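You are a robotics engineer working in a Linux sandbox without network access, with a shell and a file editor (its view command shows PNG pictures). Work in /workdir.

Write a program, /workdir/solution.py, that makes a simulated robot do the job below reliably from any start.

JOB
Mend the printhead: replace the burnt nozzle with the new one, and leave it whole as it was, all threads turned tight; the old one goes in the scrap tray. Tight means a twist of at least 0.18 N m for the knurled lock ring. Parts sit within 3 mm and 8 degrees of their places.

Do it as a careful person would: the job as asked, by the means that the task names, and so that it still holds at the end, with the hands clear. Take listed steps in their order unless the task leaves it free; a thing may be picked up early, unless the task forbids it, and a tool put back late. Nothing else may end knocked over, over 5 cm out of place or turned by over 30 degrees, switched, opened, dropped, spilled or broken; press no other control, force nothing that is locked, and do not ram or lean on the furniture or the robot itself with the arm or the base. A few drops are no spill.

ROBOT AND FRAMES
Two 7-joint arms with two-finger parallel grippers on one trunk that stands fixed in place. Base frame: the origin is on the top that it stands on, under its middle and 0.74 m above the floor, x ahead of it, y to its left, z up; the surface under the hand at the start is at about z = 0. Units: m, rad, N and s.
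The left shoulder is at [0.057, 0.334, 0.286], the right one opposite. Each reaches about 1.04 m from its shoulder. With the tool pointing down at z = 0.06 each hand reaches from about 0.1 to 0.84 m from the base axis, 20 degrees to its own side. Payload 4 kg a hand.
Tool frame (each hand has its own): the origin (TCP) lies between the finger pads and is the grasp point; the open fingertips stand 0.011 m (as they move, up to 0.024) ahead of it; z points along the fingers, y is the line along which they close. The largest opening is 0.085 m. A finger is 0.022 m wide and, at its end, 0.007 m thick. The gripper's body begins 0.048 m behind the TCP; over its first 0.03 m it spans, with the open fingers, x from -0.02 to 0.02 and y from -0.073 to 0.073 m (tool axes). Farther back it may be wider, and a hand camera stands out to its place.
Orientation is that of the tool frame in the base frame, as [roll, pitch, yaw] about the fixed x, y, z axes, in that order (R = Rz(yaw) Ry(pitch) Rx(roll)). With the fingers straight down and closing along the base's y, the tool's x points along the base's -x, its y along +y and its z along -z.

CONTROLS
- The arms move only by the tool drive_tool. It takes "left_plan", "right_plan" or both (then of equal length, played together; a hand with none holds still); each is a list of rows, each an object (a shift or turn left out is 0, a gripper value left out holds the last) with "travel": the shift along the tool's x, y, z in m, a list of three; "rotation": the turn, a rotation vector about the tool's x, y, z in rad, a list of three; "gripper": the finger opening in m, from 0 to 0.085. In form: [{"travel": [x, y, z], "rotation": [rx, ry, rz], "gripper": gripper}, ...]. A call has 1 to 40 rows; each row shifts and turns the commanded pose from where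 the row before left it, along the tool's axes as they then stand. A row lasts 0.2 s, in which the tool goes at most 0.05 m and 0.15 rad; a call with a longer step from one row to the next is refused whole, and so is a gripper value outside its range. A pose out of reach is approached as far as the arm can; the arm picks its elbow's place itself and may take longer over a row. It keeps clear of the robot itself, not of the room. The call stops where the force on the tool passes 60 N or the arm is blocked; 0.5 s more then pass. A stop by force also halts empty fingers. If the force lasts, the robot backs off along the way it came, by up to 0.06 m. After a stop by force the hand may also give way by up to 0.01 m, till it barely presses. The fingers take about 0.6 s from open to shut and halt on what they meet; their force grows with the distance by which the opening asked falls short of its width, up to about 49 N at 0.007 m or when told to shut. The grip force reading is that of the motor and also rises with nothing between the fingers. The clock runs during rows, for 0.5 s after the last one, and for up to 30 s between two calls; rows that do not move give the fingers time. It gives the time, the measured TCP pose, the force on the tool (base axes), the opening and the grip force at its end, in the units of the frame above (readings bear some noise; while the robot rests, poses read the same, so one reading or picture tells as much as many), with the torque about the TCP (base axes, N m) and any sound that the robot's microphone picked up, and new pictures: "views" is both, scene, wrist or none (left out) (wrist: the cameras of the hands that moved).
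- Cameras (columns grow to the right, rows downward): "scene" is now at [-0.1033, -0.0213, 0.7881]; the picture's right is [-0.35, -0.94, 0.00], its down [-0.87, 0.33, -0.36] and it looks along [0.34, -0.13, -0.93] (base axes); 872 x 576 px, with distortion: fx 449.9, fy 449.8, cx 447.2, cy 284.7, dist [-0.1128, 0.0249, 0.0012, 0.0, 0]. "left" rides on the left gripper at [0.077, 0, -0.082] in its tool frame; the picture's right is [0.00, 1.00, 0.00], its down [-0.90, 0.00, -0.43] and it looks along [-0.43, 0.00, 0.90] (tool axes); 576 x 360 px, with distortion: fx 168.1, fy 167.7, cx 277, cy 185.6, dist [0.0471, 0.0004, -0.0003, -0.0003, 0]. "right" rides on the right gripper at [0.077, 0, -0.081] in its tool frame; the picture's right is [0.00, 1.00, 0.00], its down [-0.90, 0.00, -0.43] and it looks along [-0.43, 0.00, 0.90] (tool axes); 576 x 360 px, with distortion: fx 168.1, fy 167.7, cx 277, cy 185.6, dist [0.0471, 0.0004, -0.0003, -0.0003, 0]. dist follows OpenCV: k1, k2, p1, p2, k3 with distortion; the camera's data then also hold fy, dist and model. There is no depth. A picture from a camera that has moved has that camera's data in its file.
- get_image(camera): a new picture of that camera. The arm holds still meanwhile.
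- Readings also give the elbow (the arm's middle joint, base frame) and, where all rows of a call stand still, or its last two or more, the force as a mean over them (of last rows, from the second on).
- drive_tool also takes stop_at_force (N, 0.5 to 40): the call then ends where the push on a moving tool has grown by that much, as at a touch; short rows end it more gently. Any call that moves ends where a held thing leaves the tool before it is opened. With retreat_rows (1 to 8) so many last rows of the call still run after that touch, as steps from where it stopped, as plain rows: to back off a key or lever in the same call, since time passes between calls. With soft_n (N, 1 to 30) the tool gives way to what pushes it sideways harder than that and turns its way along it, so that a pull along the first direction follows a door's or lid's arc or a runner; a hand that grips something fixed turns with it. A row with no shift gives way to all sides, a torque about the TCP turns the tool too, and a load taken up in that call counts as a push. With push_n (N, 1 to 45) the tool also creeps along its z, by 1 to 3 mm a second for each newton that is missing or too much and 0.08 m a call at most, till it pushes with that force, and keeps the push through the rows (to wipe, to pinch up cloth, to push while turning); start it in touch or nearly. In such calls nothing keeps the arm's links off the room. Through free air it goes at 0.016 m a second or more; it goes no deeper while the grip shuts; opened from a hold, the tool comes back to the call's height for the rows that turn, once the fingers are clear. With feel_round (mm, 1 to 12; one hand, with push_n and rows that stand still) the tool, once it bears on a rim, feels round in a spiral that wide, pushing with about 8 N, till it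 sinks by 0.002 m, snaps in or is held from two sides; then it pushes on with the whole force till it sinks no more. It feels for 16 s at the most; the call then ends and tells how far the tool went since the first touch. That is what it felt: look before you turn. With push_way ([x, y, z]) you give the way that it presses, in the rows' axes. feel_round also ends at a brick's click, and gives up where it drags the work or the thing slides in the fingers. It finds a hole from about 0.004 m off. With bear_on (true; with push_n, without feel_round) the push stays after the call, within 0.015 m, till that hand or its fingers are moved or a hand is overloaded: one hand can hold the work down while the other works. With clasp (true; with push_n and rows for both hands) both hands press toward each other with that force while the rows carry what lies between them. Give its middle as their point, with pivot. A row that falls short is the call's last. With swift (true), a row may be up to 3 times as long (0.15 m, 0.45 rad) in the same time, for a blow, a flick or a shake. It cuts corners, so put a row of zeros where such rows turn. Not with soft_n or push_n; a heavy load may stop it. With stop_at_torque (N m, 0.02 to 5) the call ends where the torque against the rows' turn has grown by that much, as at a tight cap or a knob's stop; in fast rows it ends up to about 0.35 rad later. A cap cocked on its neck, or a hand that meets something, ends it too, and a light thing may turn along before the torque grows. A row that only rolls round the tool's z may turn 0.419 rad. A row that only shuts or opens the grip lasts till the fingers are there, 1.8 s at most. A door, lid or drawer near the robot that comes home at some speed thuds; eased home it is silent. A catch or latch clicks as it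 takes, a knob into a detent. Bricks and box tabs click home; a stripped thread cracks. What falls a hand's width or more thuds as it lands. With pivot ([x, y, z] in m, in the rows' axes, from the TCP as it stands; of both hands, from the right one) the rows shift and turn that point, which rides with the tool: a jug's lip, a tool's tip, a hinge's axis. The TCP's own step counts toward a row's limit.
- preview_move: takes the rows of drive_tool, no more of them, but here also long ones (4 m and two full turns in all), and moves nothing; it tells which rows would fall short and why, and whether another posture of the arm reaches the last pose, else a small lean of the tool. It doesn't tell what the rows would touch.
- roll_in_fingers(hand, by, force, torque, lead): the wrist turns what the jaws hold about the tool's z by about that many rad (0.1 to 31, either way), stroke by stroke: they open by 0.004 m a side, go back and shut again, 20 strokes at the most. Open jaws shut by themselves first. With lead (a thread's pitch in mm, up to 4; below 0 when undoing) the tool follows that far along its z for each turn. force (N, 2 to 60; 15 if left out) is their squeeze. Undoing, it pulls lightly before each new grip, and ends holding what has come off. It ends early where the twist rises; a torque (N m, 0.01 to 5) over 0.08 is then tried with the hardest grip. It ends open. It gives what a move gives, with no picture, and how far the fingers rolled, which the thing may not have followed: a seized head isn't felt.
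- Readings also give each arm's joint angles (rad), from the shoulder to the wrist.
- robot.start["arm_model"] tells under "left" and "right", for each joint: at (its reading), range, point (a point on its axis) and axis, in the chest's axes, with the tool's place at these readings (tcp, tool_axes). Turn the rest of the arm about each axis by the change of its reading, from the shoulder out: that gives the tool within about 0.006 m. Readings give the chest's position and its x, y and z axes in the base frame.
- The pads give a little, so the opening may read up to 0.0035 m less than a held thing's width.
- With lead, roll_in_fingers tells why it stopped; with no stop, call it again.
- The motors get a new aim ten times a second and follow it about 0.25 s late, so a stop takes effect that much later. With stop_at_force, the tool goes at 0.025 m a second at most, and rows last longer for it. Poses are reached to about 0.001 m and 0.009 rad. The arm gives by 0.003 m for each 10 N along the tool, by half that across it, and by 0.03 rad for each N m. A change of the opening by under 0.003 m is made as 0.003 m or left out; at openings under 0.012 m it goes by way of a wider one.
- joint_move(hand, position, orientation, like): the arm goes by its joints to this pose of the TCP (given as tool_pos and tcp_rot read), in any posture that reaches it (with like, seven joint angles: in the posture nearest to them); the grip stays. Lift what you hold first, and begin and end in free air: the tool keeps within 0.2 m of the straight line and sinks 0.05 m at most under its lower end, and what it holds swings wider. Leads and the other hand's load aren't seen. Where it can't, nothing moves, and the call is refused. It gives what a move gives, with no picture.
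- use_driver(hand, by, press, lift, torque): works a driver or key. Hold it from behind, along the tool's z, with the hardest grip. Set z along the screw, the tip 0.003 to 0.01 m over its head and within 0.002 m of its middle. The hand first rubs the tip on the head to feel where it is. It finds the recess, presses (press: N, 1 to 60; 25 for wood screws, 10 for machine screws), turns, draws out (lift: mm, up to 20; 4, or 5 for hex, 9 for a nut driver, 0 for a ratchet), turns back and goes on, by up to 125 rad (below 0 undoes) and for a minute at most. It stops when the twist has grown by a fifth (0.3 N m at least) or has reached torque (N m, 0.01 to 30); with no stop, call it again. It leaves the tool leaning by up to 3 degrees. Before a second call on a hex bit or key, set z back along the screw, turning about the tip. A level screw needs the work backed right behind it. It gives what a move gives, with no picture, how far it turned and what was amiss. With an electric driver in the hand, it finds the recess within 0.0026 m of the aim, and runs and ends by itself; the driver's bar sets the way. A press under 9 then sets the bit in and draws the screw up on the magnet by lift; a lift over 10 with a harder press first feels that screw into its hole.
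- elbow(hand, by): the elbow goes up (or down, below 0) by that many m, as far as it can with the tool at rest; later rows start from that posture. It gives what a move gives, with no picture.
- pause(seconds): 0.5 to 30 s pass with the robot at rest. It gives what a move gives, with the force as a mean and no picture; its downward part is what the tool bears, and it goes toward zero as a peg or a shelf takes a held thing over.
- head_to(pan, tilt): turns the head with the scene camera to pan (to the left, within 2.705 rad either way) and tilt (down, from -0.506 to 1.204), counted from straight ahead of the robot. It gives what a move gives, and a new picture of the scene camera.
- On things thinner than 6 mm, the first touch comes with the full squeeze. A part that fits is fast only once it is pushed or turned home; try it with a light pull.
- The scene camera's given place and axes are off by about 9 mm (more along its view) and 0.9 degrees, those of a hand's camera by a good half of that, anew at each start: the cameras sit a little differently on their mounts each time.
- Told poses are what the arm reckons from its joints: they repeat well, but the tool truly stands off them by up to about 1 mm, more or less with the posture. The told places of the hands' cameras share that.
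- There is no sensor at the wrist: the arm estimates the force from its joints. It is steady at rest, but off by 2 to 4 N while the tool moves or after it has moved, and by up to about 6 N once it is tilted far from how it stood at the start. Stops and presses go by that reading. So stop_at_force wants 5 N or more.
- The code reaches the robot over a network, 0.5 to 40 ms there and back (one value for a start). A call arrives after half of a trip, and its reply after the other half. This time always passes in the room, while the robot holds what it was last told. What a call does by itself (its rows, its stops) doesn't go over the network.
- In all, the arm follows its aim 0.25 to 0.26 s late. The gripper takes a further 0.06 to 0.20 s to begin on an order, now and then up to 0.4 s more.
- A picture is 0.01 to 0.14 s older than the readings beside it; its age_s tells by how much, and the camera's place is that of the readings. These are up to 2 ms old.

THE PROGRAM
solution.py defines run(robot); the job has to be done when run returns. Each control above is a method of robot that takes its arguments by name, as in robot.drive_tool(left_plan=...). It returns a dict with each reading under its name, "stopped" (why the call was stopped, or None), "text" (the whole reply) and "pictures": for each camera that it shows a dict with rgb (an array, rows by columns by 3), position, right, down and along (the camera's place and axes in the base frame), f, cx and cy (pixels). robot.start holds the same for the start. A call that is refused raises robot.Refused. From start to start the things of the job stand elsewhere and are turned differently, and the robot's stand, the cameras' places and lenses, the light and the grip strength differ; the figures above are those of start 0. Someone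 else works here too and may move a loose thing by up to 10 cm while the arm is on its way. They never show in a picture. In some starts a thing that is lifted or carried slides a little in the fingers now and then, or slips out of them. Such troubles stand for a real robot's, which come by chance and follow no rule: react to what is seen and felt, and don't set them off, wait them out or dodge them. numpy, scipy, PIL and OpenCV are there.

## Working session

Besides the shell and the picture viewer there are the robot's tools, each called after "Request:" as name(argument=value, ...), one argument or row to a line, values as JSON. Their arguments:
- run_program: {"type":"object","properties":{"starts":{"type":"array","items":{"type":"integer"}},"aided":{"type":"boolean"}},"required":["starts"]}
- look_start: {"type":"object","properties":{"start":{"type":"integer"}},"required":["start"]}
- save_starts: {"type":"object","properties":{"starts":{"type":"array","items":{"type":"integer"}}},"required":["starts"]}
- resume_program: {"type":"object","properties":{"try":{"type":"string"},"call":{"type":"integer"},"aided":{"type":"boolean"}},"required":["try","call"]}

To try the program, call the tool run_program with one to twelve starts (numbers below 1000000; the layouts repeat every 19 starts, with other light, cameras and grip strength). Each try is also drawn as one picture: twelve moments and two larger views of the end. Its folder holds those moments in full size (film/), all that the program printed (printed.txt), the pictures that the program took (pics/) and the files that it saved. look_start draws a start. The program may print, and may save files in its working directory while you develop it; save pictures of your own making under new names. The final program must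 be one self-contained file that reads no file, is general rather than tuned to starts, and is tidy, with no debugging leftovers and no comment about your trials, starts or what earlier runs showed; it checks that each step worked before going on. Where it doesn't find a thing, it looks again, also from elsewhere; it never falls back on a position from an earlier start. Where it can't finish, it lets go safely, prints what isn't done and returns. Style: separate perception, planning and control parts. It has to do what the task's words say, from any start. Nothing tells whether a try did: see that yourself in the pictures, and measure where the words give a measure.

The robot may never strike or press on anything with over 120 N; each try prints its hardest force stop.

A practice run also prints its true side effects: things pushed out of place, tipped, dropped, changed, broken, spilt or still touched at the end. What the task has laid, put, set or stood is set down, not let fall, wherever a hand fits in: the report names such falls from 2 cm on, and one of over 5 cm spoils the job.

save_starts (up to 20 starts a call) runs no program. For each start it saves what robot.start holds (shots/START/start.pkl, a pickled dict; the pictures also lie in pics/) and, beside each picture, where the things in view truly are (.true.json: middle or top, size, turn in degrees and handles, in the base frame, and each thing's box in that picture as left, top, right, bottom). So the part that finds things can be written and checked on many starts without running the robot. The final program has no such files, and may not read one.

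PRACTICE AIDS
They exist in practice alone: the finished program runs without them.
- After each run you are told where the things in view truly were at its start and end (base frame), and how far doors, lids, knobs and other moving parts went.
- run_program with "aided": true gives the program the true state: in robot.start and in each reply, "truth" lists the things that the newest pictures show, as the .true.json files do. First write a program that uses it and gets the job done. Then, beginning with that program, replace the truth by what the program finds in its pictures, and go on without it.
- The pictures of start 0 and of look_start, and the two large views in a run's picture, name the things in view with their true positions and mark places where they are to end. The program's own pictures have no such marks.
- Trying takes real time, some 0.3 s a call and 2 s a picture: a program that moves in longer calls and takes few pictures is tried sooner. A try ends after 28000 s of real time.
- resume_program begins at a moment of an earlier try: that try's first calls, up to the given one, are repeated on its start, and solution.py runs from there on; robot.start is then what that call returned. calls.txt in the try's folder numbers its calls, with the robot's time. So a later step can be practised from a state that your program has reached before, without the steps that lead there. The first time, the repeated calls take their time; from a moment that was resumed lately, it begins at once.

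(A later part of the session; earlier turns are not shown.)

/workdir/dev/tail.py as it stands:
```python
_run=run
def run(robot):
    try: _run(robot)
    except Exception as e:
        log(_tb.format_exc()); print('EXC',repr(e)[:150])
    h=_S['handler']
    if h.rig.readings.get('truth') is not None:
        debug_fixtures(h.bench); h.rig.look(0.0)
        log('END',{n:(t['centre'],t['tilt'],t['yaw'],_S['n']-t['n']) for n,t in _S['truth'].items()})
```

```bash
cd /workdir && ls && wc -l src/* dev/* && cat build.sh && cat src/00_head.py src/10_things.py
```

```text
build.sh
dev
lib_dev.py
mont.py
pics
runs
shots
solution.py
src
start0
   146 src/00_head.py
   108 src/10_things.py
   285 src/20_perception.py
   364 src/30_planning.py
   152 src/40_control.py
   335 src/50_handling.py
   169 src/60_job.py
   114 dev/aided1.py
     1 dev/arm.py
    50 dev/base.py
    50 dev/dbg.py
    25 dev/e1.py
    27 dev/e2.py
    28 dev/e3.py
    26 dev/e4.py
     7 dev/e5.py
    26 dev/e6.py
    16 dev/geo1.py
    28 dev/hist.py
    24 dev/kin0.py
    26 dev/off.py
    14 dev/sum1.py
    28 dev/t_cal.py
    28 dev/t_fix.py
    18 dev/t_grasp.py
     5 dev/t_m2.py
    15 dev/t_mast.py
     9 dev/tail.py
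     6 dev/x1.py
  2130 total
#!/bin/bash
# dev build: build.sh [extra tail file]
cd /workdir; cat src/[0-9]*.py dev/dbg.py ${1:-dev/tail.py} > solution.py; cd /tmp && python3 -c "exec(open('/workdir/solution.py').read())" && python3 -m pyflakes /workdir/solution.py 2>/dev/null
true
"""Replace the burnt nozzle of the printhead.

The fan duct is pulled off and the lock ring unscrewed, the burnt nozzle is laid
in the scrap tray, the new one is put in the socket, and ring and duct go back on.

Parts of this file: geometry, what the things look like, perception (pictures in,
poses out), planning (poses in, paths out), control (the robot's calls) and the job.
"""
import itertools
import math
from dataclasses import dataclass, field

import cv2
import numpy as np
from scipy.optimize import least_squares
from scipy.spatial.transform import Rotation

HANDS = ("left", "right")


class Trouble(Exception):
    """A step did not work."""


# ============================================================================
# Geometry
# ============================================================================

UP = np.array([0.0, 0.0, 1.0])
FINGERS_DOWN = np.diag([-1.0, 1.0, -1.0])


def vec(*values):
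    return np.array(values, float)


def norm(v):
    return float(np.linalg.norm(v))


def unit(v):
    return v / (np.linalg.norm(v, axis=-1, keepdims=True) + 1e-12)


def wrap(angle):
    return (angle + np.pi) % (2 * np.pi) - np.pi


def turn(rotation_vector):
    return Rotation.from_rotvec(rotation_vector).as_matrix()


def turn_vector(matrix):
    return Rotation.from_matrix(matrix).as_rotvec()


def about_z(angle):
    return turn(vec(0, 0, angle))


def about_y(angle):
    return turn(vec(0, angle, 0))


def angle_between(a, b):
    return math.atan2(norm(np.cross(a, b)), float(a @ b))


def swing(a, b):
    """The shortest turn from direction a to direction b, as a rotation vector."""
    normal = np.cross(a, b)
    if norm(normal) < 1e-9:
        normal = np.cross(a, vec(0.6, 0.8, 0.0))
    return unit(normal) * angle_between(a, b)


@dataclass
class Pose:
    """A frame: its origin p and its axes R (columns)."""
    p: np.ndarray
    R: np.ndarray = field(default_factory=lambda: np.eye(3))

    @property
    def axis(self):
        return self.R[:, 2]

    @property
    def tilt(self):
        return angle_between(self.axis, UP)

    def __matmul__(self, other):
        return Pose(self.p + self.R @ other.p, self.R @ other.R)

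    def inverse(self):
        return Pose(-self.R.T @ self.p, self.R.T)

    def apply(self, points):
        return np.asarray(points) @ self.R.T + self.p

    def shifted(self, shift):
        return Pose(self.p + shift, self.R)

    def spun(self, angle):
        return Pose(self.p, self.R @ about_z(angle))


def along(foot, axis):
    """The pose of a round thing from its foot and its axis."""
    return Pose(np.asarray(foot, float), turn(swing(UP, unit(np.asarray(axis, float)))))


def hand_pose(position, yaw, lean=0.0):
    """Fingers down, turned by yaw and leant about their closing line."""
    return Pose(np.asarray(position, float), about_z(yaw) @ FINGERS_DOWN @ about_y(lean))


@dataclass
class Box:
    pose: Pose
    half: np.ndarray

    def distance(self, points):
        excess = np.abs((points - self.pose.p) @ self.pose.R) - self.half
        return np.linalg.norm(np.maximum(excess, 0), axis=-1) + np.minimum(excess.max(-1), 0)


@dataclass
class Cylinder:
    """From its pose's origin along its axis."""
    pose: Pose
    radius: float
    length: float

    def distance(self, points):
        local = (points - self.pose.p) @ self.pose.R
        excess = np.stack([np.hypot(local[..., 0], local[..., 1]) - self.radius,
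                           np.abs(local[..., 2] - self.length / 2) - self.length / 2], -1)
        return np.linalg.norm(np.maximum(excess, 0), axis=-1) + np.minimum(excess.max(-1), 0)


def block(pose, low, high):
    """The box between two corners given in a frame."""
    low, high = np.asarray(low, float), np.asarray(high, float)
    return Box(Pose(pose.apply((low + high) / 2), pose.R), (high - low) / 2)


# ============================================================================
# The things of the job
# ============================================================================


def circle(radius, z, count):
    angles = np.arange(count) * 2 * np.pi / count
    return np.stack([radius * np.cos(angles), radius * np.sin(angles), np.full(count, z)], 1)


def rectangle(half_x, half_y, z, count=6):
    steps = np.linspace(-1, 1, count)
    return np.array([(x * half_x, y * half_y, z) for x in steps for y in steps if max(abs(x), abs(y)) == 1])


def upright_box(half_x, half_y, height, x=0.0, y=0.0):
    return Box(Pose(vec(x, y, height / 2)), vec(half_x, half_y, height / 2))


@dataclass(frozen=True, eq=False)
class Part:
    """A round part. Its frame lies in the middle of its foot, with z along its axis."""
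    name: str
    colour: str
    profile: tuple       # the stretches (z0, r0, z1, r1) that show in its colour
    width: float         # where it is gripped
    reach: float         # the fingertips stay this far above its foot
    seat: float          # the height of its foot on the printhead
    depth: float         # how far it goes up till it is clear of the printhead
    lying_tilt: float = np.pi / 2

    @property
    def length(self):
        return self.profile[-1][2]

    @property
    def radius(self):
        return max(stretch[1] for stretch in self.profile)

    @property
    def middle(self):
        """The middle of what shows in its colour."""
        return UP * (self.profile[0][0] + self.length) / 2

    def hulls(self):
        return [np.vstack([circle(r0, z0, 20), circle(r1, z1, 20)]) for z0, r0, z1, r1 in self.profile]

    def body(self, pose):
        return Cylinder(pose, self.radius, self.length)

    def resting(self, place, heading=None):
        """Its pose on the table, with its middle over a place: upright, or lying towards a heading."""
        R = np.eye(3) if heading is None else about_z(heading) @ about_y(self.lying_tilt)
        lowest = 0.0 if heading is None else (np.vstack(self.hulls()) @ R.T)[:, 2].min()
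        return Pose(vec(*(place - R @ self.middle)[:2], -lowest), R)


@dataclass(frozen=True, eq=False)
class Fixture:
    """A thing that stands on the table. Its frame lies on the table, with x along its long side.

    It is known either as a box of one colour or by probes: points at which a picture shows given colours."""
    name: str
    boxes: tuple         # the room that it takes
    colour: str = ""
    size: tuple = ()
    probes: tuple = ()
    yaws: tuple = (0.0, np.pi)

    @property
    def middle(self):
        return UP * self.size[2] / 2

    def hulls(self):
        return [np.vstack([rectangle(self.size[0] / 2, self.size[1] / 2, z, 2) for z in (0, self.size[2])])]

    def bodies(self, pose):
        return [Box(pose @ box.pose, box.half) for box in self.boxes]


NOZZLE = dict(profile=((0.020, 0.0085, 0.023, 0.0085), (0.023, 0.006, 0.039, 0.006), (0.039, 0.004, 0.045, 0.001)),
              width=0.012, reach=0.0245, seat=0.0745, depth=0.028, lying_tilt=math.radians(98))
NEW = Part("new nozzle", "gold", **NOZZLE)
BURNT = Part("burnt nozzle", "black", **NOZZLE)
RING = Part("lock ring", "red", ((0, 0.015, 0.013, 0.015),), width=0.03, reach=0.002, seat=0.0875, depth=0.04)
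DUCT = Part("fan duct", "orange", ((0, 0.023, 0.042, 0.023),), width=0.046, reach=0.0175, seat=0.066, depth=0.061)
DUCT_TOP = DUCT.seat + DUCT.length
DUCT_MARKS = 12

PRINTHEAD = Fixture(
    "printhead", (upright_box(0.065, 0.045, 0.008), upright_box(0.045, 0.027, 0.066), upright_box(0.01, 0.01, 0.094)),
    probes=(("blue", rectangle(0.058, 0.038, 0.006)), ("wood", rectangle(0.075, 0.055, 0.0)),
            ("orange", circle(0.02, DUCT_TOP - 0.002, 12))))
TRAY = Fixture(
    "scrap tray", (upright_box(0.06, 0.045, 0.004), *(upright_box(0.002, 0.045, 0.025, x=x) for x in (-0.058, 0.058)),
                   *(upright_box(0.06, 0.002, 0.025, y=y) for y in (-0.043, 0.043))),
    colour="gold", size=(0.12, 0.09, 0.025))
HOLDER = Fixture("nozzle holder", (upright_box(0.032, 0.025, 0.028),), colour="teal", size=(0.064, 0.05, 0.028))
SHEET = Pose(np.zeros(3), turn(vec(-0.47, 0, 0)))
LEAFLET = Fixture(
    "leaflet", (block(SHEET, (-0.21, 0, 0), (0.21, 0.03, 0.3)), upright_box(0.21, 0.06, 0.15, y=0.14)),
    probes=(("grey", SHEET.apply([(x, 0, 0.012) for x in np.linspace(-0.2, 0.2, 17)])),
            ("grey", SHEET.apply([(x, 0, z) for x in (-0.2, 0.2) for z in np.linspace(0.02, 0.12, 6)])),
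            ("wood", np.array([(x, -0.012, 0) for x in np.linspace(-0.2, 0.2, 17)])),
            ("wood", SHEET.apply([(x, 0, z) for x in (-0.222, 0.222) for z in np.linspace(0, 0.06, 5)]))),
    yaws=(-2.7, -0.4))
```

```bash
cd /workdir && cat src/20_perception.py
```

```text
# ============================================================================
# Perception
# ============================================================================


def ramp(values, zero, one):
    return np.clip((values - zero) / (one - zero), 0, 1)


@dataclass
class Camera:
    """A pinhole camera. Its pose's axes are the picture's right, its down and the view."""
    pose: Pose
    focal: np.ndarray
    centre: np.ndarray

    def project(self, points):
        local = (points - self.pose.p) @ self.pose.R
        return local[..., :2] / np.maximum(local[..., 2:], 0.005) * self.focal + self.centre

    def onto_level(self, pixels, height):
        flat = (np.asarray(pixels) - self.centre) / self.focal
        rays = np.concatenate([flat, np.ones_like(flat[..., :1])], -1) @ self.pose.R.T
        return self.pose.p + rays * (height - self.pose.p[2]) / np.minimum(rays[..., 2:], -1e-3)

    def remounted(self, correction):
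        return Camera(self.pose @ correction, self.focal, self.centre)


class Picture:
    """An undistorted picture, and how far each of its pixels is of each colour.

    Colours are taken against that of the table, which removes the light's cast and strength."""

    def __init__(self, data):
        axes = np.stack([data["right"], data["down"], data["along"]], 1)
        self.camera = Camera(Pose(np.array(data["position"]), Rotation.from_matrix(axes).as_matrix()),
                             vec(data["f"], data.get("fy", data["f"])), vec(data["cx"], data["cy"]))
        (fx, fy), (cx, cy) = self.camera.focal, self.camera.centre
        matrix = np.array([[fx, 0, cx], [0, fy, cy], [0, 0, 1]])
        rgb = np.asarray(data["rgb"], np.float32)
        self.size = rgb.shape[1::-1]
        maps = cv2.initUndistortRectifyMap(matrix, np.array(data.get("dist", np.zeros(5))), None, matrix,
                                           self.size, cv2.CV_32FC1)
        table = self._table_colour(rgb)
        self.lit = table is not None
        rgb = cv2.GaussianBlur(cv2.remap(rgb, *maps, cv2.INTER_LINEAR), (0, 0), 0.5)
        self._classify((rgb + 4) / ((table if self.lit else 255) + 4))

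    @staticmethod
    def _table_colour(rgb):
        pixels = rgb[::4, ::4].reshape(-1, 3)
        r, g, b = pixels.T
        wooden = (r > 30) & (r < 252) & (g > 0.66 * r) & (g < 1.08 * r) & (b > 0.42 * g) & (b < 0.84 * g)
        return np.median(pixels[wooden], 0) if wooden.mean() > 0.03 else None

    def _classify(self, rgb):
        redness, yellowness = np.log(rgb[..., 0] / rgb[..., 1]), np.log(rgb[..., 1] / rgb[..., 2])
        self.brightness = rgb.max(-1)
        seen = ramp(self.brightness, 0.12, 0.22)
        plain = ramp(np.abs(redness), 0.4, 0.2)
        wood = seen * ramp(np.abs(redness), 0.3, 0.15) * ramp(yellowness, -0.3, -0.18) * ramp(yellowness, 0.5, 0.2)
        grey = plain * ramp(yellowness, -0.18, -0.3) * ramp(yellowness, -0.65, -0.5)
        dark = ramp(self.brightness, 0.55, 0.25) * np.maximum(1 - seen, grey)
        self.hidden = self._reaching_the_border(dark > 0.3)
        gold = seen * ramp(yellowness, 0.2, 0.5) * ramp(redness, 0.6, 0.42) * ramp(redness, -0.3, -0.15)
        gold = cv2.morphologyEx(gold, cv2.MORPH_CLOSE, cv2.getStructuringElement(cv2.MORPH_ELLIPSE, (5, 5)))
        self.colours = {
            "wood": np.minimum(wood, 1 - gold),
            "grey": grey * ramp(self.brightness, 0.4, 0.6),
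            "black": dark * ~self.hidden,
            "gold": gold,
            "orange": seen * ramp(redness - 0.25 * yellowness.clip(-0.4, 1), 0.15, 0.4) * ramp(redness, 1.3, 1.0),
            "red": seen * ramp(redness, 0.2, 0.55) * ramp(yellowness - 0.2 * redness, 0.2, -0.05),
            "teal": seen * ramp(redness, -0.3, -0.6) * ramp(yellowness, -0.6, -0.48),
            "blue": seen * ramp(redness, -0.22, -0.4) * ramp(yellowness, -0.48, -0.62),
        }

    @staticmethod
    def _reaching_the_border(mask):
        """The gripper, which hides what is behind it, is dark and reaches the picture's border."""
        labels = cv2.connectedComponents(mask.astype(np.uint8))[1]
        border = np.unique(np.r_[labels[0], labels[-1], labels[:, 0], labels[:, -1]])
        return cv2.dilate(np.isin(labels, border[border > 0]).astype(np.uint8), np.ones((3, 3))) > 0

    def sample(self, layer, points):
        """A layer's values where the points show; zero outside the picture."""
        pixels = self.camera.project(points).astype(np.float32)
        return cv2.remap(np.asarray(layer, np.float32), pixels.reshape(len(pixels), -1, 2).clip(-9, 9999), None,
                         cv2.INTER_LINEAR).reshape(pixels.shape[:-1])


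# ---- Outlines ---------------------------------------------------------------

def coverage(outlines, pixels, softness):
    """How far each pixel lies within the convex hulls of these sets of picture points."""
    depth = np.full(len(pixels), -np.inf)
    for outline in outlines:
        hull = outline[cv2.convexHull(outline.astype(np.float32), returnPoints=False)[:, 0]]
        inward = unit((np.roll(hull, -1, 0) - hull)[:, ::-1] * (-1, 1))
        depth = np.maximum(depth, (pixels @ inward.T - (hull * inward).sum(1)).min(1))
    return 0.5 + 0.5 * np.tanh(depth / (2 * softness))


class Patch:
    """The pixels of one picture round the place where a thing is thought to be."""

    def __init__(self, picture, thing, centre, margin):
        self.camera, self.hulls = picture.camera, thing.hulls()
        spread = np.linalg.norm(np.vstack(self.hulls) - thing.middle, axis=1).max() + margin
        corners = self.camera.project(centre + circle(1.1 * spread, 0, 12) @ self.camera.pose.R.T)
        low, high = np.clip([corners.min(0), corners.max(0)], 0, picture.size).astype(int)
        self.stride = max(1, int((high - low).max()) // 45)
        window = np.s_[low[1]:high[1]:self.stride, low[0]:high[0]:self.stride]
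        self.pixels = np.mgrid[window][::-1].reshape(2, -1).T.astype(float)
        self.shown = picture.colours[thing.colour][window].ravel()
        telling = (self.shown + picture.colours["wood"][window].ravel()).clip(0.3, 1)
        self.weights = telling * np.maximum(~picture.hidden[window].ravel(), self.shown)

    def drawn(self, pose):
        outlines = [self.camera.project(pose.apply(hull)) for hull in self.hulls]
        return coverage(outlines, self.pixels, 0.45 * self.stride)

    def misfit(self, pose):
        return self.weights * (self.drawn(pose) - self.shown)

    def overlap(self, pose):
        drawn = self.drawn(pose)
        return vec(self.weights @ np.minimum(drawn, self.shown), self.weights @ np.maximum(drawn, self.shown),
                   drawn.sum())


@dataclass
class Sighting:
    pose: Pose
    agreement: float     # the share of outline and colour that coincide


SLIDE = np.eye(6)[:2]
SLIDE_AND_TURN = np.eye(6)[[0, 1, 5]]
ANY_WAY = np.eye(6)


def fit_outline(thing, pictures, guess, freedoms, margin=0.008):
    """Move the thing's outline onto its colour. Freedoms are rows of (shift, turn) in base axes."""
    centre = guess.apply(thing.middle)
    patches = [patch for patch in (Patch(p, thing, centre, margin) for p in pictures) if len(patch.pixels)]
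    if not patches:
        return Sighting(guess, 0.0)

    def moved(amounts):
        motion = amounts @ freedoms
        R = turn(motion[3:] * 0.05) @ guess.R
        return Pose(centre + motion[:3] * 0.001 - R @ thing.middle, R)

    def misfit(amounts):
        return np.concatenate([*(patch.misfit(moved(amounts)) for patch in patches), 0.05 * amounts])

    def slopes(amounts):
        here = misfit(amounts)
        return np.stack([(misfit(amounts + step) - here) / 0.05 for step in 0.05 * np.eye(len(amounts))], 1)

    pose = moved(least_squares(misfit, np.zeros(len(freedoms)), slopes, x_scale=2.0, ftol=1e-4, max_nfev=25).x)
    both, either, drawn = sum(patch.overlap(pose) for patch in patches)
    return Sighting(pose, both / max(either, 0.5 * drawn, 1e-6))


def best_of(sightings):
    return max(sightings, key=lambda sighting: sighting.agreement)


def blobs(picture, thing, ignored=()):
    """The middles of patches of the thing's colour and size, likeliest first, but none on ignored bodies."""
    mask = (picture.colours[thing.colour] > 0.5).astype(np.uint8)
    _, _, stats, centres = cv2.connectedComponentsWithStats(mask)
    camera, points, found = picture.camera, np.vstack(thing.hulls()) - thing.middle, []
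    for area, pixel in zip(stats[1:, cv2.CC_STAT_AREA], centres[1:]):
        if area >= 6:
            outline = camera.project(camera.onto_level(pixel, thing.middle[2]) + points).astype(np.float32)
            size = area / max(cv2.contourArea(cv2.convexHull(outline)), 1e-3)
            sight = np.linspace(camera.pose.p, camera.onto_level(pixel, 0.0), 200)
            if 0.15 < size < 4 and all(body.distance(sight).min() > 0.002 for body in ignored):
                found.append((abs(math.log(size)), pixel))
    return [pixel for _, pixel in sorted(found, key=lambda entry: entry[0])]


def triangulate(cameras, pixels):
    rays = [unit(camera.onto_level(pixel, -1.0) - camera.pose.p) for camera, pixel in zip(cameras, pixels)]
    across = [np.eye(3) - np.outer(ray, ray) for ray in rays]
    return np.linalg.solve(sum(across), sum(a @ camera.pose.p for a, camera in zip(across, cameras)))


def find_pose(part, pictures, place):
    """The part's pose, however it stands or lies, with its middle near a place."""
    turns = [np.eye(3)] + [about_z(k * np.pi / 6) @ about_y(part.lying_tilt) for k in range(12)]
    upright, *lying = [Pose(place - R @ part.middle, R) for R in turns]
    patches = [Patch(picture, part, place, 0.004) for picture in pictures]
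    lying.sort(key=lambda pose: sum((patch.misfit(pose) ** 2).sum() for patch in patches))
    free = best_of(fit_outline(part, pictures, guess, ANY_WAY) for guess in [upright] + lying[:3])
    middle, axis = free.pose.apply(part.middle), free.pose.axis
    if free.pose.tilt < np.pi / 4:
        rest = fit_outline(part, pictures, part.resting(middle), SLIDE)
    else:
        rest = fit_outline(part, pictures, part.resting(middle, math.atan2(axis[1], axis[0])), SLIDE_AND_TURN)
    log('   pose', part.name, 'free', np.round(middle, 4), round(math.degrees(free.pose.tilt), 1), round(free.agreement, 3), 'rest', np.round(rest.pose.apply(part.middle), 4), round(rest.agreement, 3))  #DBG
    near = norm(rest.pose.apply(part.middle) - middle) < 0.003 and angle_between(rest.pose.axis, axis) < 0.25
    if near and rest.agreement > free.agreement - 0.06:
        return rest
    return Sighting(Pose(free.pose.p, about_z(math.atan2(axis[1], axis[0])) @ about_y(free.pose.tilt)), free.agreement)


# ---- Fixtures ---------------------------------------------------------------

def probe_scores(fixture, pictures, places, yaw):
    """How well the pictures show the fixture at each place (0 to 1)."""
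    scores = []
    for colour, probes in fixture.probes:
        points = places[:, None] + probes @ about_z(yaw).T
        shown = sum(p.sample(p.colours[colour], points).mean(1) for p in pictures)
        in_view = sum(p.sample(~p.hidden, points).mean(1) for p in pictures)
        scores.append(shown / np.maximum(in_view, 0.6))
    return np.prod(scores, 0) ** (1 / len(scores))


def grid(centre, reach, step):
    offsets = np.arange(-reach, reach + step / 2, step)
    return np.array([(centre[0] + x, centre[1] + y, 0) for x in offsets for y in offsets])


def find_by_probes(fixture, pictures, around, reach):
    places, yaws = grid(around, reach, 0.011), np.arange(*fixture.yaws, 0.09)
    scores = np.array([probe_scores(fixture, pictures, places, yaw) for yaw in yaws])
    yaw, place = np.unravel_index(scores.argmax(), scores.shape)
    places, yaws = grid(places[place], 0.016, 0.002), yaws[yaw] + np.linspace(-0.12, 0.12, 17)
    scores = np.array([probe_scores(fixture, pictures, places, yaw) for yaw in yaws])
    weights = np.maximum(scores - 0.93 * scores.max(), 0) + 1e-12
    pose = Pose(np.average(places, 0, weights.sum(0)), about_z(np.average(yaws, 0, weights.sum(1))))
    return Sighting(pose, scores.max())


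def find_by_outline(fixture, pictures, around, reach):
    places = [picture.camera.onto_level(pixel, fixture.middle[2]) - fixture.middle
              for picture in pictures for pixel in blobs(picture, fixture)[:2]]
    places = np.array([place for place in places if np.abs(place - around)[:2].max() < reach] or [around])
    place = places[np.linalg.norm(places - places[:, None], axis=2).sum(1).argmin()]
    return best_of(fit_outline(fixture, pictures, Pose(place, about_z(yaw)), SLIDE_AND_TURN, 0.015)
                   for yaw in (0.0, np.pi / 3, -np.pi / 3))


def find_fixture(fixture, pictures, around, reach):
    """The fixture's pose within reach of a place, or None."""
    sighting = (find_by_probes if fixture.probes else find_by_outline)(fixture, pictures, around, reach)
    log('   fixture', fixture.name, len(pictures), round(sighting.agreement, 2), np.round(sighting.pose.p[:2], 3))  #DBG
    return sighting.pose if sighting.agreement > 0.6 else None


# ---- The duct's marks, and the hands' cameras -------------------------------

def find_marks(picture, around):
    """The middle and the turn of the wheel of dark marks on the duct's top near a point, or None."""
    wheel = np.vstack([circle(radius, around[2], 6 * DUCT_MARKS) for radius in (0.0135, 0.015, 0.0165)])
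    wave = np.exp(1j * DUCT_MARKS * np.arctan2(wheel[:, 1], wheel[:, 0])) / len(wheel)
    darkness = -np.log(picture.brightness + 0.1)
    for reach, step in ((0.006, 0.0006), (0.0006, 0.00005)):
        places = grid(around, reach, step)
        response = picture.sample(darkness, places[:, None] + wheel) @ wave
        best = np.abs(response).argmax()
        around = places[best] + UP * around[2]
    return Pose(around, about_z(np.angle(response[best]) / DUCT_MARKS)) if abs(response[best]) > 0.05 else None


def calibrate(cameras, pixels, around):
    """From told cameras and the pixels of the duct's top: their true mount, the printhead's axis and the error."""
    def mount(x):
        return Pose(x[:3] * 0.004, turn(x[3:6] * 0.007))

    def errors(x):
        places = [camera.remounted(mount(x)).onto_level(pixel, DUCT_TOP) for camera, pixel in zip(cameras, pixels)]
        return np.r_[x[:6], (np.array(places) - around)[:, :2].ravel() * 1000 - np.tile(x[6:], len(places))]

    weights = np.r_[np.ones(6), np.full(2 * len(cameras), 3.0)]
    x = least_squares(lambda x: weights * errors(x), np.zeros(8)).x
    return mount(x), vec(*(around[:2] + x[6:] / 1000), 0), np.abs(errors(x)[6:]).max() / 1000
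```

```bash
cd /workdir && cat src/30_planning.py
```

```text
# ============================================================================
# Planning
# ============================================================================

TABLE = block(Pose(np.zeros(3)), (-2, -2, -1), (2, 2, 0))
MAST = [Cylinder(Pose(vec(0, 0, 0)), 0.047, 0.06),
        block(Pose(np.zeros(3)), (-0.12, -0.028, 0.06), (0.073, 0.028, 0.11)),
        Cylinder(Pose(vec(-0.042, 0, 0.1)), 0.024, 0.8)]


LENS = vec(0.077, 0, -0.082)
APPROACH = 0.04          # the last stretch to a grasp is this long and straight
PLAY = 0.02              # by this much the open fingers are wider than the part between them


def tips_ahead(opening):
    """How far the fingertips stand ahead of the TCP at this opening."""
    link = 0.05715
    return 0.024 - link + math.sqrt(link ** 2 - (opening / 2 - 0.0062) ** 2)


def hand_spheres(opening):
    """Spheres (x, y, z, radius in the tool frame) that fill fingers, gripper and camera."""
    tip, half = tips_ahead(opening), opening / 2
    spheres = []
    for side in (-1, 1):
        for back, x in itertools.product((0.0035, 0.011, 0.019, 0.027), (-0.0075, 0.0, 0.0075)):
            spheres.append((x, side * (half + 0.0035), tip - back, 0.0037))
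        for x in (-0.01, 0.01):
            spheres.append((x, side * (half + 0.0035), tip - 0.001, 0.0014))
        for x in (-0.004, 0.004):
            spheres.append((x, side * (half + 0.007), tip - 0.022, 0.007))
        spheres.append((0, side * (half + 0.010), tip - 0.036, 0.013))
        spheres.append((0, side * (half + 0.014), tip - 0.052, 0.017))
        spheres.append((0, side * (half / 2 + 0.031), -0.066, 0.021))
        spheres.append((0, side * (half / 4 + 0.042), -0.088, 0.021))
        spheres.append((0.058, side * 0.024, -0.175, 0.025))
    spheres += [(0, 0, z, 0.045) for z in (-0.105, -0.14, -0.18, -0.22, -0.265, -0.31)]
    spheres += [(0.08, 0, -0.092, 0.023), (0.055, 0, -0.11, 0.02)]
    return np.array(spheres)


def clearance(centres, radii, obstacles):
    """The least gap between spheres (..., n, 3) and obstacles, for each set of spheres."""
    gap = np.full(centres.shape[:-2], np.inf)
    for obstacle in obstacles:
        gap = np.minimum(gap, (obstacle.distance(centres) - radii).min(-1))
    return gap


@dataclass
class Spheres:
    centres: np.ndarray
    radii: np.ndarray

    def distance(self, points):
        apart = np.linalg.norm(points[..., None, :] - self.centres, axis=-1)
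        return (apart - self.radii).min(-1)


def split_zyz(matrices):
    """Angles a, b, c with matrix = Rz(a) Ry(b) Rz(c) and a within a quarter turn of zero."""
    m = matrices
    a = np.arctan2(m[:, 1, 2], m[:, 0, 2])
    b = np.arccos(np.clip(m[:, 2, 2], -1, 1))
    c = np.arctan2(m[:, 2, 1], -m[:, 2, 0])
    flip = np.abs(a) > np.pi / 2
    return np.where(flip, wrap(a + np.pi), a), np.where(flip, -b, b), np.where(flip, wrap(c + np.pi), c)


class ArmModel:
    """Kinematics of one arm. Plans use the posture in which the elbow is highest."""

    MARGINS = vec(0.05, 0.15, 0.1, 0.06, 0.1, 0.08, 0.3)

    def __init__(self, model, chest):
        self.model, self.chest = model, np.array(chest)
        self.limits = np.array(model["range"])
        tool, joints, axes = self.forward(np.zeros(7))
        self.signs = np.sign(axes.sum(1))
        self.shoulder = vec(*joints[0, :2], joints[1, 2])
        self.upper, self.fore, self.wrist = np.diff([*joints[[1, 3, 5], 2], tool.p[2]])
        self.tool_at_zero = tool.R
        self.pillar = Cylinder(Pose(self.shoulder * (1, 1, 0)), 0.055, self.shoulder[2] + 0.05)
        self.rest = self.outward(self.shoulder + vec(0.32, 0.06 * np.sign(self.shoulder[1]), 0.04))

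    def forward(self, angles):
        """The tool's pose, and a point and the axis of each joint."""
        frame, joints, axes = Pose(self.chest), [], []
        for angle, at, point, axis in zip(angles, *(self.model[k] for k in ("at", "point", "axis"))):
            point, axis = np.array(point), unit(np.array(axis))
            joints.append(frame.apply(point))
            axes.append(frame.R @ axis)
            R = turn(axis * (angle - at))
            frame = frame @ Pose(point - R @ point, R)
        tool = frame @ Pose(np.array(self.model["tcp"]), np.array(self.model["tool_axes"]).T)
        return tool, np.array(joints), np.array(axes)

    def solve(self, positions, orientations):
        """Joint angles, elbows and wrists for many poses, and whether each is in reach."""
        wrists = positions - self.wrist * orientations[:, :, 2]
        line = wrists - self.shoulder
        span = np.linalg.norm(line, axis=1, keepdims=True)
        ahead = (self.upper ** 2 - self.fore ** 2 + span ** 2) / (2 * span)
        aside = np.sqrt(np.maximum(self.upper ** 2 - ahead ** 2, 1e-6))
        line = line / span
        elbows = self.shoulder + ahead * line + aside * unit(UP - line[:, 2:] * line)
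        upper, fore = unit(elbows - self.shoulder), unit(wrists - elbows)
        hinge = unit(np.cross(upper, fore))
        forearm = np.stack([np.cross(hinge, fore), hinge, fore], -1)
        heading = np.arctan2(-hinge[:, 0], hinge[:, 1])
        raised = np.arctan2(upper[:, 0] * np.cos(heading) + upper[:, 1] * np.sin(heading), upper[:, 2])
        bend = np.arccos(np.clip((upper * fore).sum(1), -1, 1))
        wrist = split_zyz(forearm.transpose(0, 2, 1) @ orientations @ self.tool_at_zero.T)
        angles = np.stack([heading, raised, 0 * bend, bend, *wrist], 1) * self.signs
        within = (angles > self.limits[:, 0] + self.MARGINS) & (angles < self.limits[:, 1] - self.MARGINS)
        return angles, elbows, wrists, within.all(1) & (bend > 0.4)

    def posture(self, pose):
        return self.solve(pose.p[None], pose.R[None])[0][0]

    def link_spheres(self, elbows, wrists):
        steps = np.linspace(0, 1, 6)[None, 1:, None]
        upper = self.shoulder + steps * (elbows - self.shoulder)[:, None]
        fore = elbows[:, None] + steps * (wrists - elbows)[:, None]
        return np.concatenate([upper, fore], 1), np.full(10, 0.052)

    def resting_bodies(self):
        """The arm at rest, as obstacles for the other one."""
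        _, elbows, wrists, _ = self.solve(self.rest.p[None], self.rest.R[None])
        links, radii = self.link_spheres(elbows, wrists)
        hand = hand_spheres(0.085)
        hand = np.vstack([hand[hand[:, 3] > 0.015], (0, 0, -0.01, 0.04)])
        return [self.pillar, Spheres(np.vstack([links[0], self.rest.apply(hand[:, :3])]), np.r_[radii, hand[:, 3]] + 0.01)]

    def heading(self, pose):
        """Where the wrist lies, seen from the shoulder."""
        line = pose.p - self.wrist * pose.axis - self.shoulder
        return math.atan2(line[1], line[0])

    def outward(self, position, twist=0.0):
        """Fingers down with the last joint at `twist` from the middle of its range."""
        pose = hand_pose(position, 0.0)
        return hand_pose(position, self.heading(pose) + np.pi + twist)

    def describe(self, pose):
        """A pose as its slant from fingers-down and its twist from the outward turn."""
        slant = swing(-UP, pose.axis)
        level = turn(-slant) @ pose.R @ FINGERS_DOWN
        return slant, wrap(math.atan2(level[1, 0], level[0, 0]) - self.heading(pose) - np.pi)


class Planner:
    """Finds clear poses and paths for one arm among the given obstacles."""

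    def __init__(self, arm, obstacles, opening, load=None):
        self.arm, self.obstacles = arm, obstacles
        self.spheres = hand_spheres(opening)
        if load is not None:
            self.spheres = np.vstack([self.spheres, load])

    def room(self, poses):
        """The gap that hand and arm leave at each pose; -1 where it is out of reach."""
        positions = np.array([pose.p for pose in poses])
        orientations = np.array([pose.R for pose in poses])
        _, elbows, wrists, in_reach = self.arm.solve(positions, orientations)
        gap = np.full(len(poses), -1.0)
        if in_reach.any():
            hand = positions[in_reach, None] + self.spheres[:, :3] @ orientations[in_reach].transpose(0, 2, 1)
            links = self.arm.link_spheres(elbows[in_reach], wrists[in_reach])
            gap[in_reach] = np.minimum(clearance(hand, self.spheres[:, 3], self.obstacles + [self.arm.pillar]),
                                       clearance(*links, self.obstacles))
        return gap

    def path(self, start, goal, margin=0.015):
        """The lowest clear way: up, across while the hand turns, and down. None if there is none."""
        ends = self.room([start, goal])
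        if ends[1] < -0.002:
            return None
        best, best_room = None, 0.0
        top = max(start.p[2], goal.p[2])
        heights = [None, top] + [h for h in (0.09, 0.13, 0.17, 0.21, 0.26, 0.32) if h > top + 0.01]
        for height, bulge in itertools.product(heights, (0.0, 0.06, -0.06, 0.13, -0.13)):
            poses = self._candidate(start, goal, height, bulge)
            places = np.array([pose.p for pose in poses])
            allowed = np.minimum.reduce([ends[0] + 0.15 * np.linalg.norm(places - start.p, axis=1),
                                         ends[1] + 0.15 * np.linalg.norm(places - goal.p, axis=1),
                                         np.full(len(poses), margin)])
            room = self.room(poses)
            if not self._smooth(poses):
                continue
            if (room >= allowed - 0.002).all():
                return poses
            if room.min() > best_room:
                best, best_room = poses, room.min()
        return best

    def _candidate(self, start, goal, height, bulge):
        first, last = start, goal
        if height is not None:
            first, last = (pose.shifted(UP * (height - pose.p[2])) for pose in (start, goal))
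        (slant0, twist0), (slant1, twist1) = self.arm.describe(first), self.arm.describe(last)
        aside = bulge * unit(np.cross(UP, last.p - first.p))
        count = 2 + int(max((norm(last.p - first.p) + 2 * abs(bulge)) / 0.02,
                            abs(twist1 - twist0) / 0.1, norm(slant1 - slant0) / 0.06))
        across = []
        for s in np.linspace(0, 1, count)[1:-1]:
            place = first.p + s * (last.p - first.p) + aside * math.sin(math.pi * s)
            slant = turn(slant0 + s * (slant1 - slant0))
            yaw = self.arm.heading(Pose(place, slant @ FINGERS_DOWN)) + np.pi + twist0 + s * (twist1 - twist0)
            across.append(Pose(place, slant @ about_z(yaw) @ FINGERS_DOWN))
        return straight(start, first, 0.02) + across + [last] + straight(last, goal, 0.02)

    def _smooth(self, poses):
        angles = self.arm.solve(np.array([p.p for p in poses]), np.array([p.R for p in poses]))[0]
        return len(poses) < 2 or np.abs(np.diff(angles, axis=0)).max() < 0.8


def straight(start, goal, step, turn_step=0.12):
    """Poses on the straight line after start, up to goal."""
    shift, rotation = goal.p - start.p, turn_vector(start.R.T @ goal.R)
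    count = math.ceil(max(norm(shift) / step, norm(rotation) / turn_step) - 1e-6)
    return [Pose(start.p + shift * k / count, start.R @ turn(rotation * k / count)) for k in range(1, count + 1)]


def load_spheres(part, hold):
    """Spheres that outline a held part, in the tool frame."""
    points = np.vstack([circle(radius, z, 8) for z in np.linspace(0.002, part.length - 0.002, 3)
                        for radius in (0.0, part.radius - 0.002)])
    return np.c_[hold.apply(np.unique(points, axis=0)), np.full(27, 0.002)]


def viewpoints(planner, target, count, ahead=0.055, margin=0.012):
    """Clear hand poses from which the camera sees the target from directions far apart."""
    slants = [np.zeros(3)] + [slant * side for slant in (0.35, 0.7) for side in circle(1, 0, 8)]
    turns = [turn(slant) @ about_z(k * np.pi / 8) @ FINGERS_DOWN for slant in slants for k in range(16)]
    poses = [Pose(target - R @ vec(-0.005, 0, ahead), R) for R in turns]
    lenses = np.array([pose.apply(LENS) for pose in poses])
    sights = target + np.linspace(0.2, 0.9, 12)[:, None] * (lenses - target)[:, None]
    usable = (planner.room(poses) > margin) & (clearance(sights, 0.0, planner.obstacles) > 0.004)
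    poses = [pose for pose, good in zip(poses, usable) if good]
    directions = unit(lenses[usable] - target)
    worth = np.array([-0.8 * angle_between(pose.axis, -UP) for pose in poses]) - 2 * np.maximum(directions[:, 2] - 0.9, 0)
    chosen, apart = [], np.array([0.1 * abs(planner.arm.describe(pose)[1]) + 1 for pose in poses])
    while poses and len(chosen) < count:
        index = (apart + worth - 9 * (apart < 0.25)).argmax()
        if apart[index] < 0.25:
            break
        chosen.append(poses[index])
        apart = np.minimum(apart, np.linalg.norm(directions - directions[index], axis=1))
    return sorted(chosen, key=lambda pose: planner.arm.describe(pose)[1])


def grasps(part):
    """(cost, the tool's pose in the part's frame): the pads lie along the axis and lean in their own plane."""
    ahead = tips_ahead(part.width)
    pad = np.array([(x, 0, ahead - back) for x in np.linspace(-0.011, 0.011, 23) for back in np.linspace(0, 0.036, 37)])
    flange = math.sqrt(part.radius ** 2 - (part.width / 2) ** 2) or part.radius
    low, high = next((z0, z1) for z0, r0, z1, _ in part.profile if 2 * r0 == part.width)
    gripped = np.arange(low, high, 0.0005)[:, None] * UP
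    for lean in np.radians((0, 15, -15, 30, -30, 45, -45, 80, -80, 90, -90)):
        R = FINGERS_DOWN @ about_y(lean)
        for aside in np.arange(-0.010, 0.0101, 0.002) if lean else (0.0,):
            grasp = Pose(vec(aside, 0, 0) - (ahead - 0.008) * R[:, 2], R)
            points = grasp.apply(pad)
            grasp = grasp.shifted(UP * (part.reach - points[np.abs(points[:, 0]) <= flange, 2].min()))
            x, _, z = grasp.inverse().apply(gripped).T
            contact = 0.0005 * np.sum((np.abs(x) < 0.0095) & (z < ahead - 0.0015))
            if contact >= 0.005:
                yield abs(lean) + 60 * max(0.012 - contact, 0) + 10 * abs(aside), grasp


def spins(pose, count=24):
    return [pose.spun(k * 2 * np.pi / count) for k in range(count)]


def pose_costs(planner, poses, ways_out):
    """How awkward each working pose is, with its way out; infinite where it can't be taken."""
    costs = np.full(len(poses), np.inf)
    level = [k for k, pose in enumerate(poses) if abs(pose.R[2, 1]) < 0.25]
    if level:
        at = planner.room([poses[k] for k in level])
        out = planner.room([poses[k].shifted(ways_out[k]) for k in level])
        for k, near, far in zip(level, at, out):
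            if min(near, far) > 0:
                twist = planner.arm.describe(poses[k])[1]
                costs[k] = 0.06 * abs(twist) + 30 * max(0.01 - near, 0) + 20 * max(0.02 - far, 0)
    return costs


def choose_goal(planner, hold, goals):
    """(cost, goal): the easiest of the poses in which a part that is held so may be put down."""
    costs = pose_costs(planner, [goal @ hold.inverse() for goal in goals], [0.05 * UP] * len(goals))
    return costs.min(), goals[costs.argmin()]


def choose_grasp(planner, part, pose, goals):
    """(cost, the tool's pose in the part's frame) that serves both to take the part and to put it at a goal."""
    best = (np.inf, None)
    for base, grasp in sorted(grasps(part), key=lambda entry: entry[0]):
        if base >= best[0]:
            break
        choices = [spun @ grasp for spun in spins(Pose(np.zeros(3)))]
        tools = [pose @ choice for choice in choices]
        costs = base + pose_costs(planner, tools, [-APPROACH * tool.axis for tool in tools])
        for k in [k for k in costs.argsort() if costs[k] < best[0]][:None if len(goals) < 12 else 1]:
            best = min(best, (costs[k] + choose_goal(planner, choices[k].inverse(), goals)[0], choices[k]),
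                       key=lambda entry: entry[0])
    return best


def settled_hold(tool, part, pose):
    """A part's pose in the tool frame once the pads have brought it into their middle plane."""
    hold = tool.inverse() @ pose
    R = turn(swing(hold.axis, hold.axis * (1, 0, 1))) @ hold.R
    return Pose(hold.apply(part.middle) * (1, 0, 1) - R @ part.middle, R)


class Bench:
    """What is known of the things on the table."""

    def __init__(self):
        self.fixtures, self.parts = {}, {}
        self.overview = None    # a picture that shows where the table is bare

    def obstacles(self, but=None):
        bodies = [body for fixture, pose in self.fixtures.items() for body in fixture.bodies(pose)]
        return MAST + bodies + [part.body(pose) for part, pose in self.parts.items() if part is not but]

    def seat(self, part):
        return Pose(self.fixtures[PRINTHEAD].p + UP * part.seat)

    def is_mounted(self, pose):
        """Whether a part in this pose is on the printhead's axis."""
        return norm((pose.p - self.fixtures[PRINTHEAD].p)[:2]) < 0.006 and pose.tilt < 0.3

    def is_in_tray(self, part, pose):
        ends = self.fixtures[TRAY].inverse().apply(pose.apply([(0, 0, 0), (0, 0, part.length)]))
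        return (np.abs(ends[:, :2]) < np.array(TRAY.size[:2]) / 2).all() and ends[:, 2].min() < 0.015

    def tray_goals(self):
        """Poses in which a nozzle is let go: well leant over, with its foot on the tray's floor."""
        floor = self.fixtures[TRAY].p + 0.006 * UP
        turns = [about_z(k * np.pi / 8) @ about_y(0.85) for k in range(16)]
        return [Pose(floor - 0.022 * unit(R[:, 2] * (1, 1, 0)), R).spun(spin) for R in turns for spin in (0, np.pi)]

    def spots(self, part):
        """Free places on the table near the printhead, the best first."""
        head = self.fixtures[PRINTHEAD].p
        places = np.array([place for place in grid(head, 0.24, 0.02) if place[0] > 0.1])
        columns = places[:, None] + np.array([0.01, 0.06, 0.11])[:, None] * UP
        room = clearance(columns, part.radius, self.obstacles(part))
        from_new = np.linalg.norm(places - self.parts[NEW].p, axis=1) if part is not NEW and NEW in self.parts else 1.0
        bare = self.overview.sample(self.overview.colours["wood"], places[:, None] + circle(0.035, 0, 12)).mean(1)
        worth = (4 * np.minimum(room, 0.06) + np.minimum(from_new, 0.2) + 0.2 * bare
                 - np.linalg.norm(places - head, axis=1))
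        return [places[k] for k in (-worth).argsort() if room[k] > 0.03 and bare[k] > 0.5]

    def lookalikes(self, part):
        """Boxes that show the part's colour too."""
        fixtures = (LEAFLET, TRAY) if part is NEW else (LEAFLET,)
        return MAST + [body for f in fixtures if f in self.fixtures for body in f.bodies(self.fixtures[f])]
```

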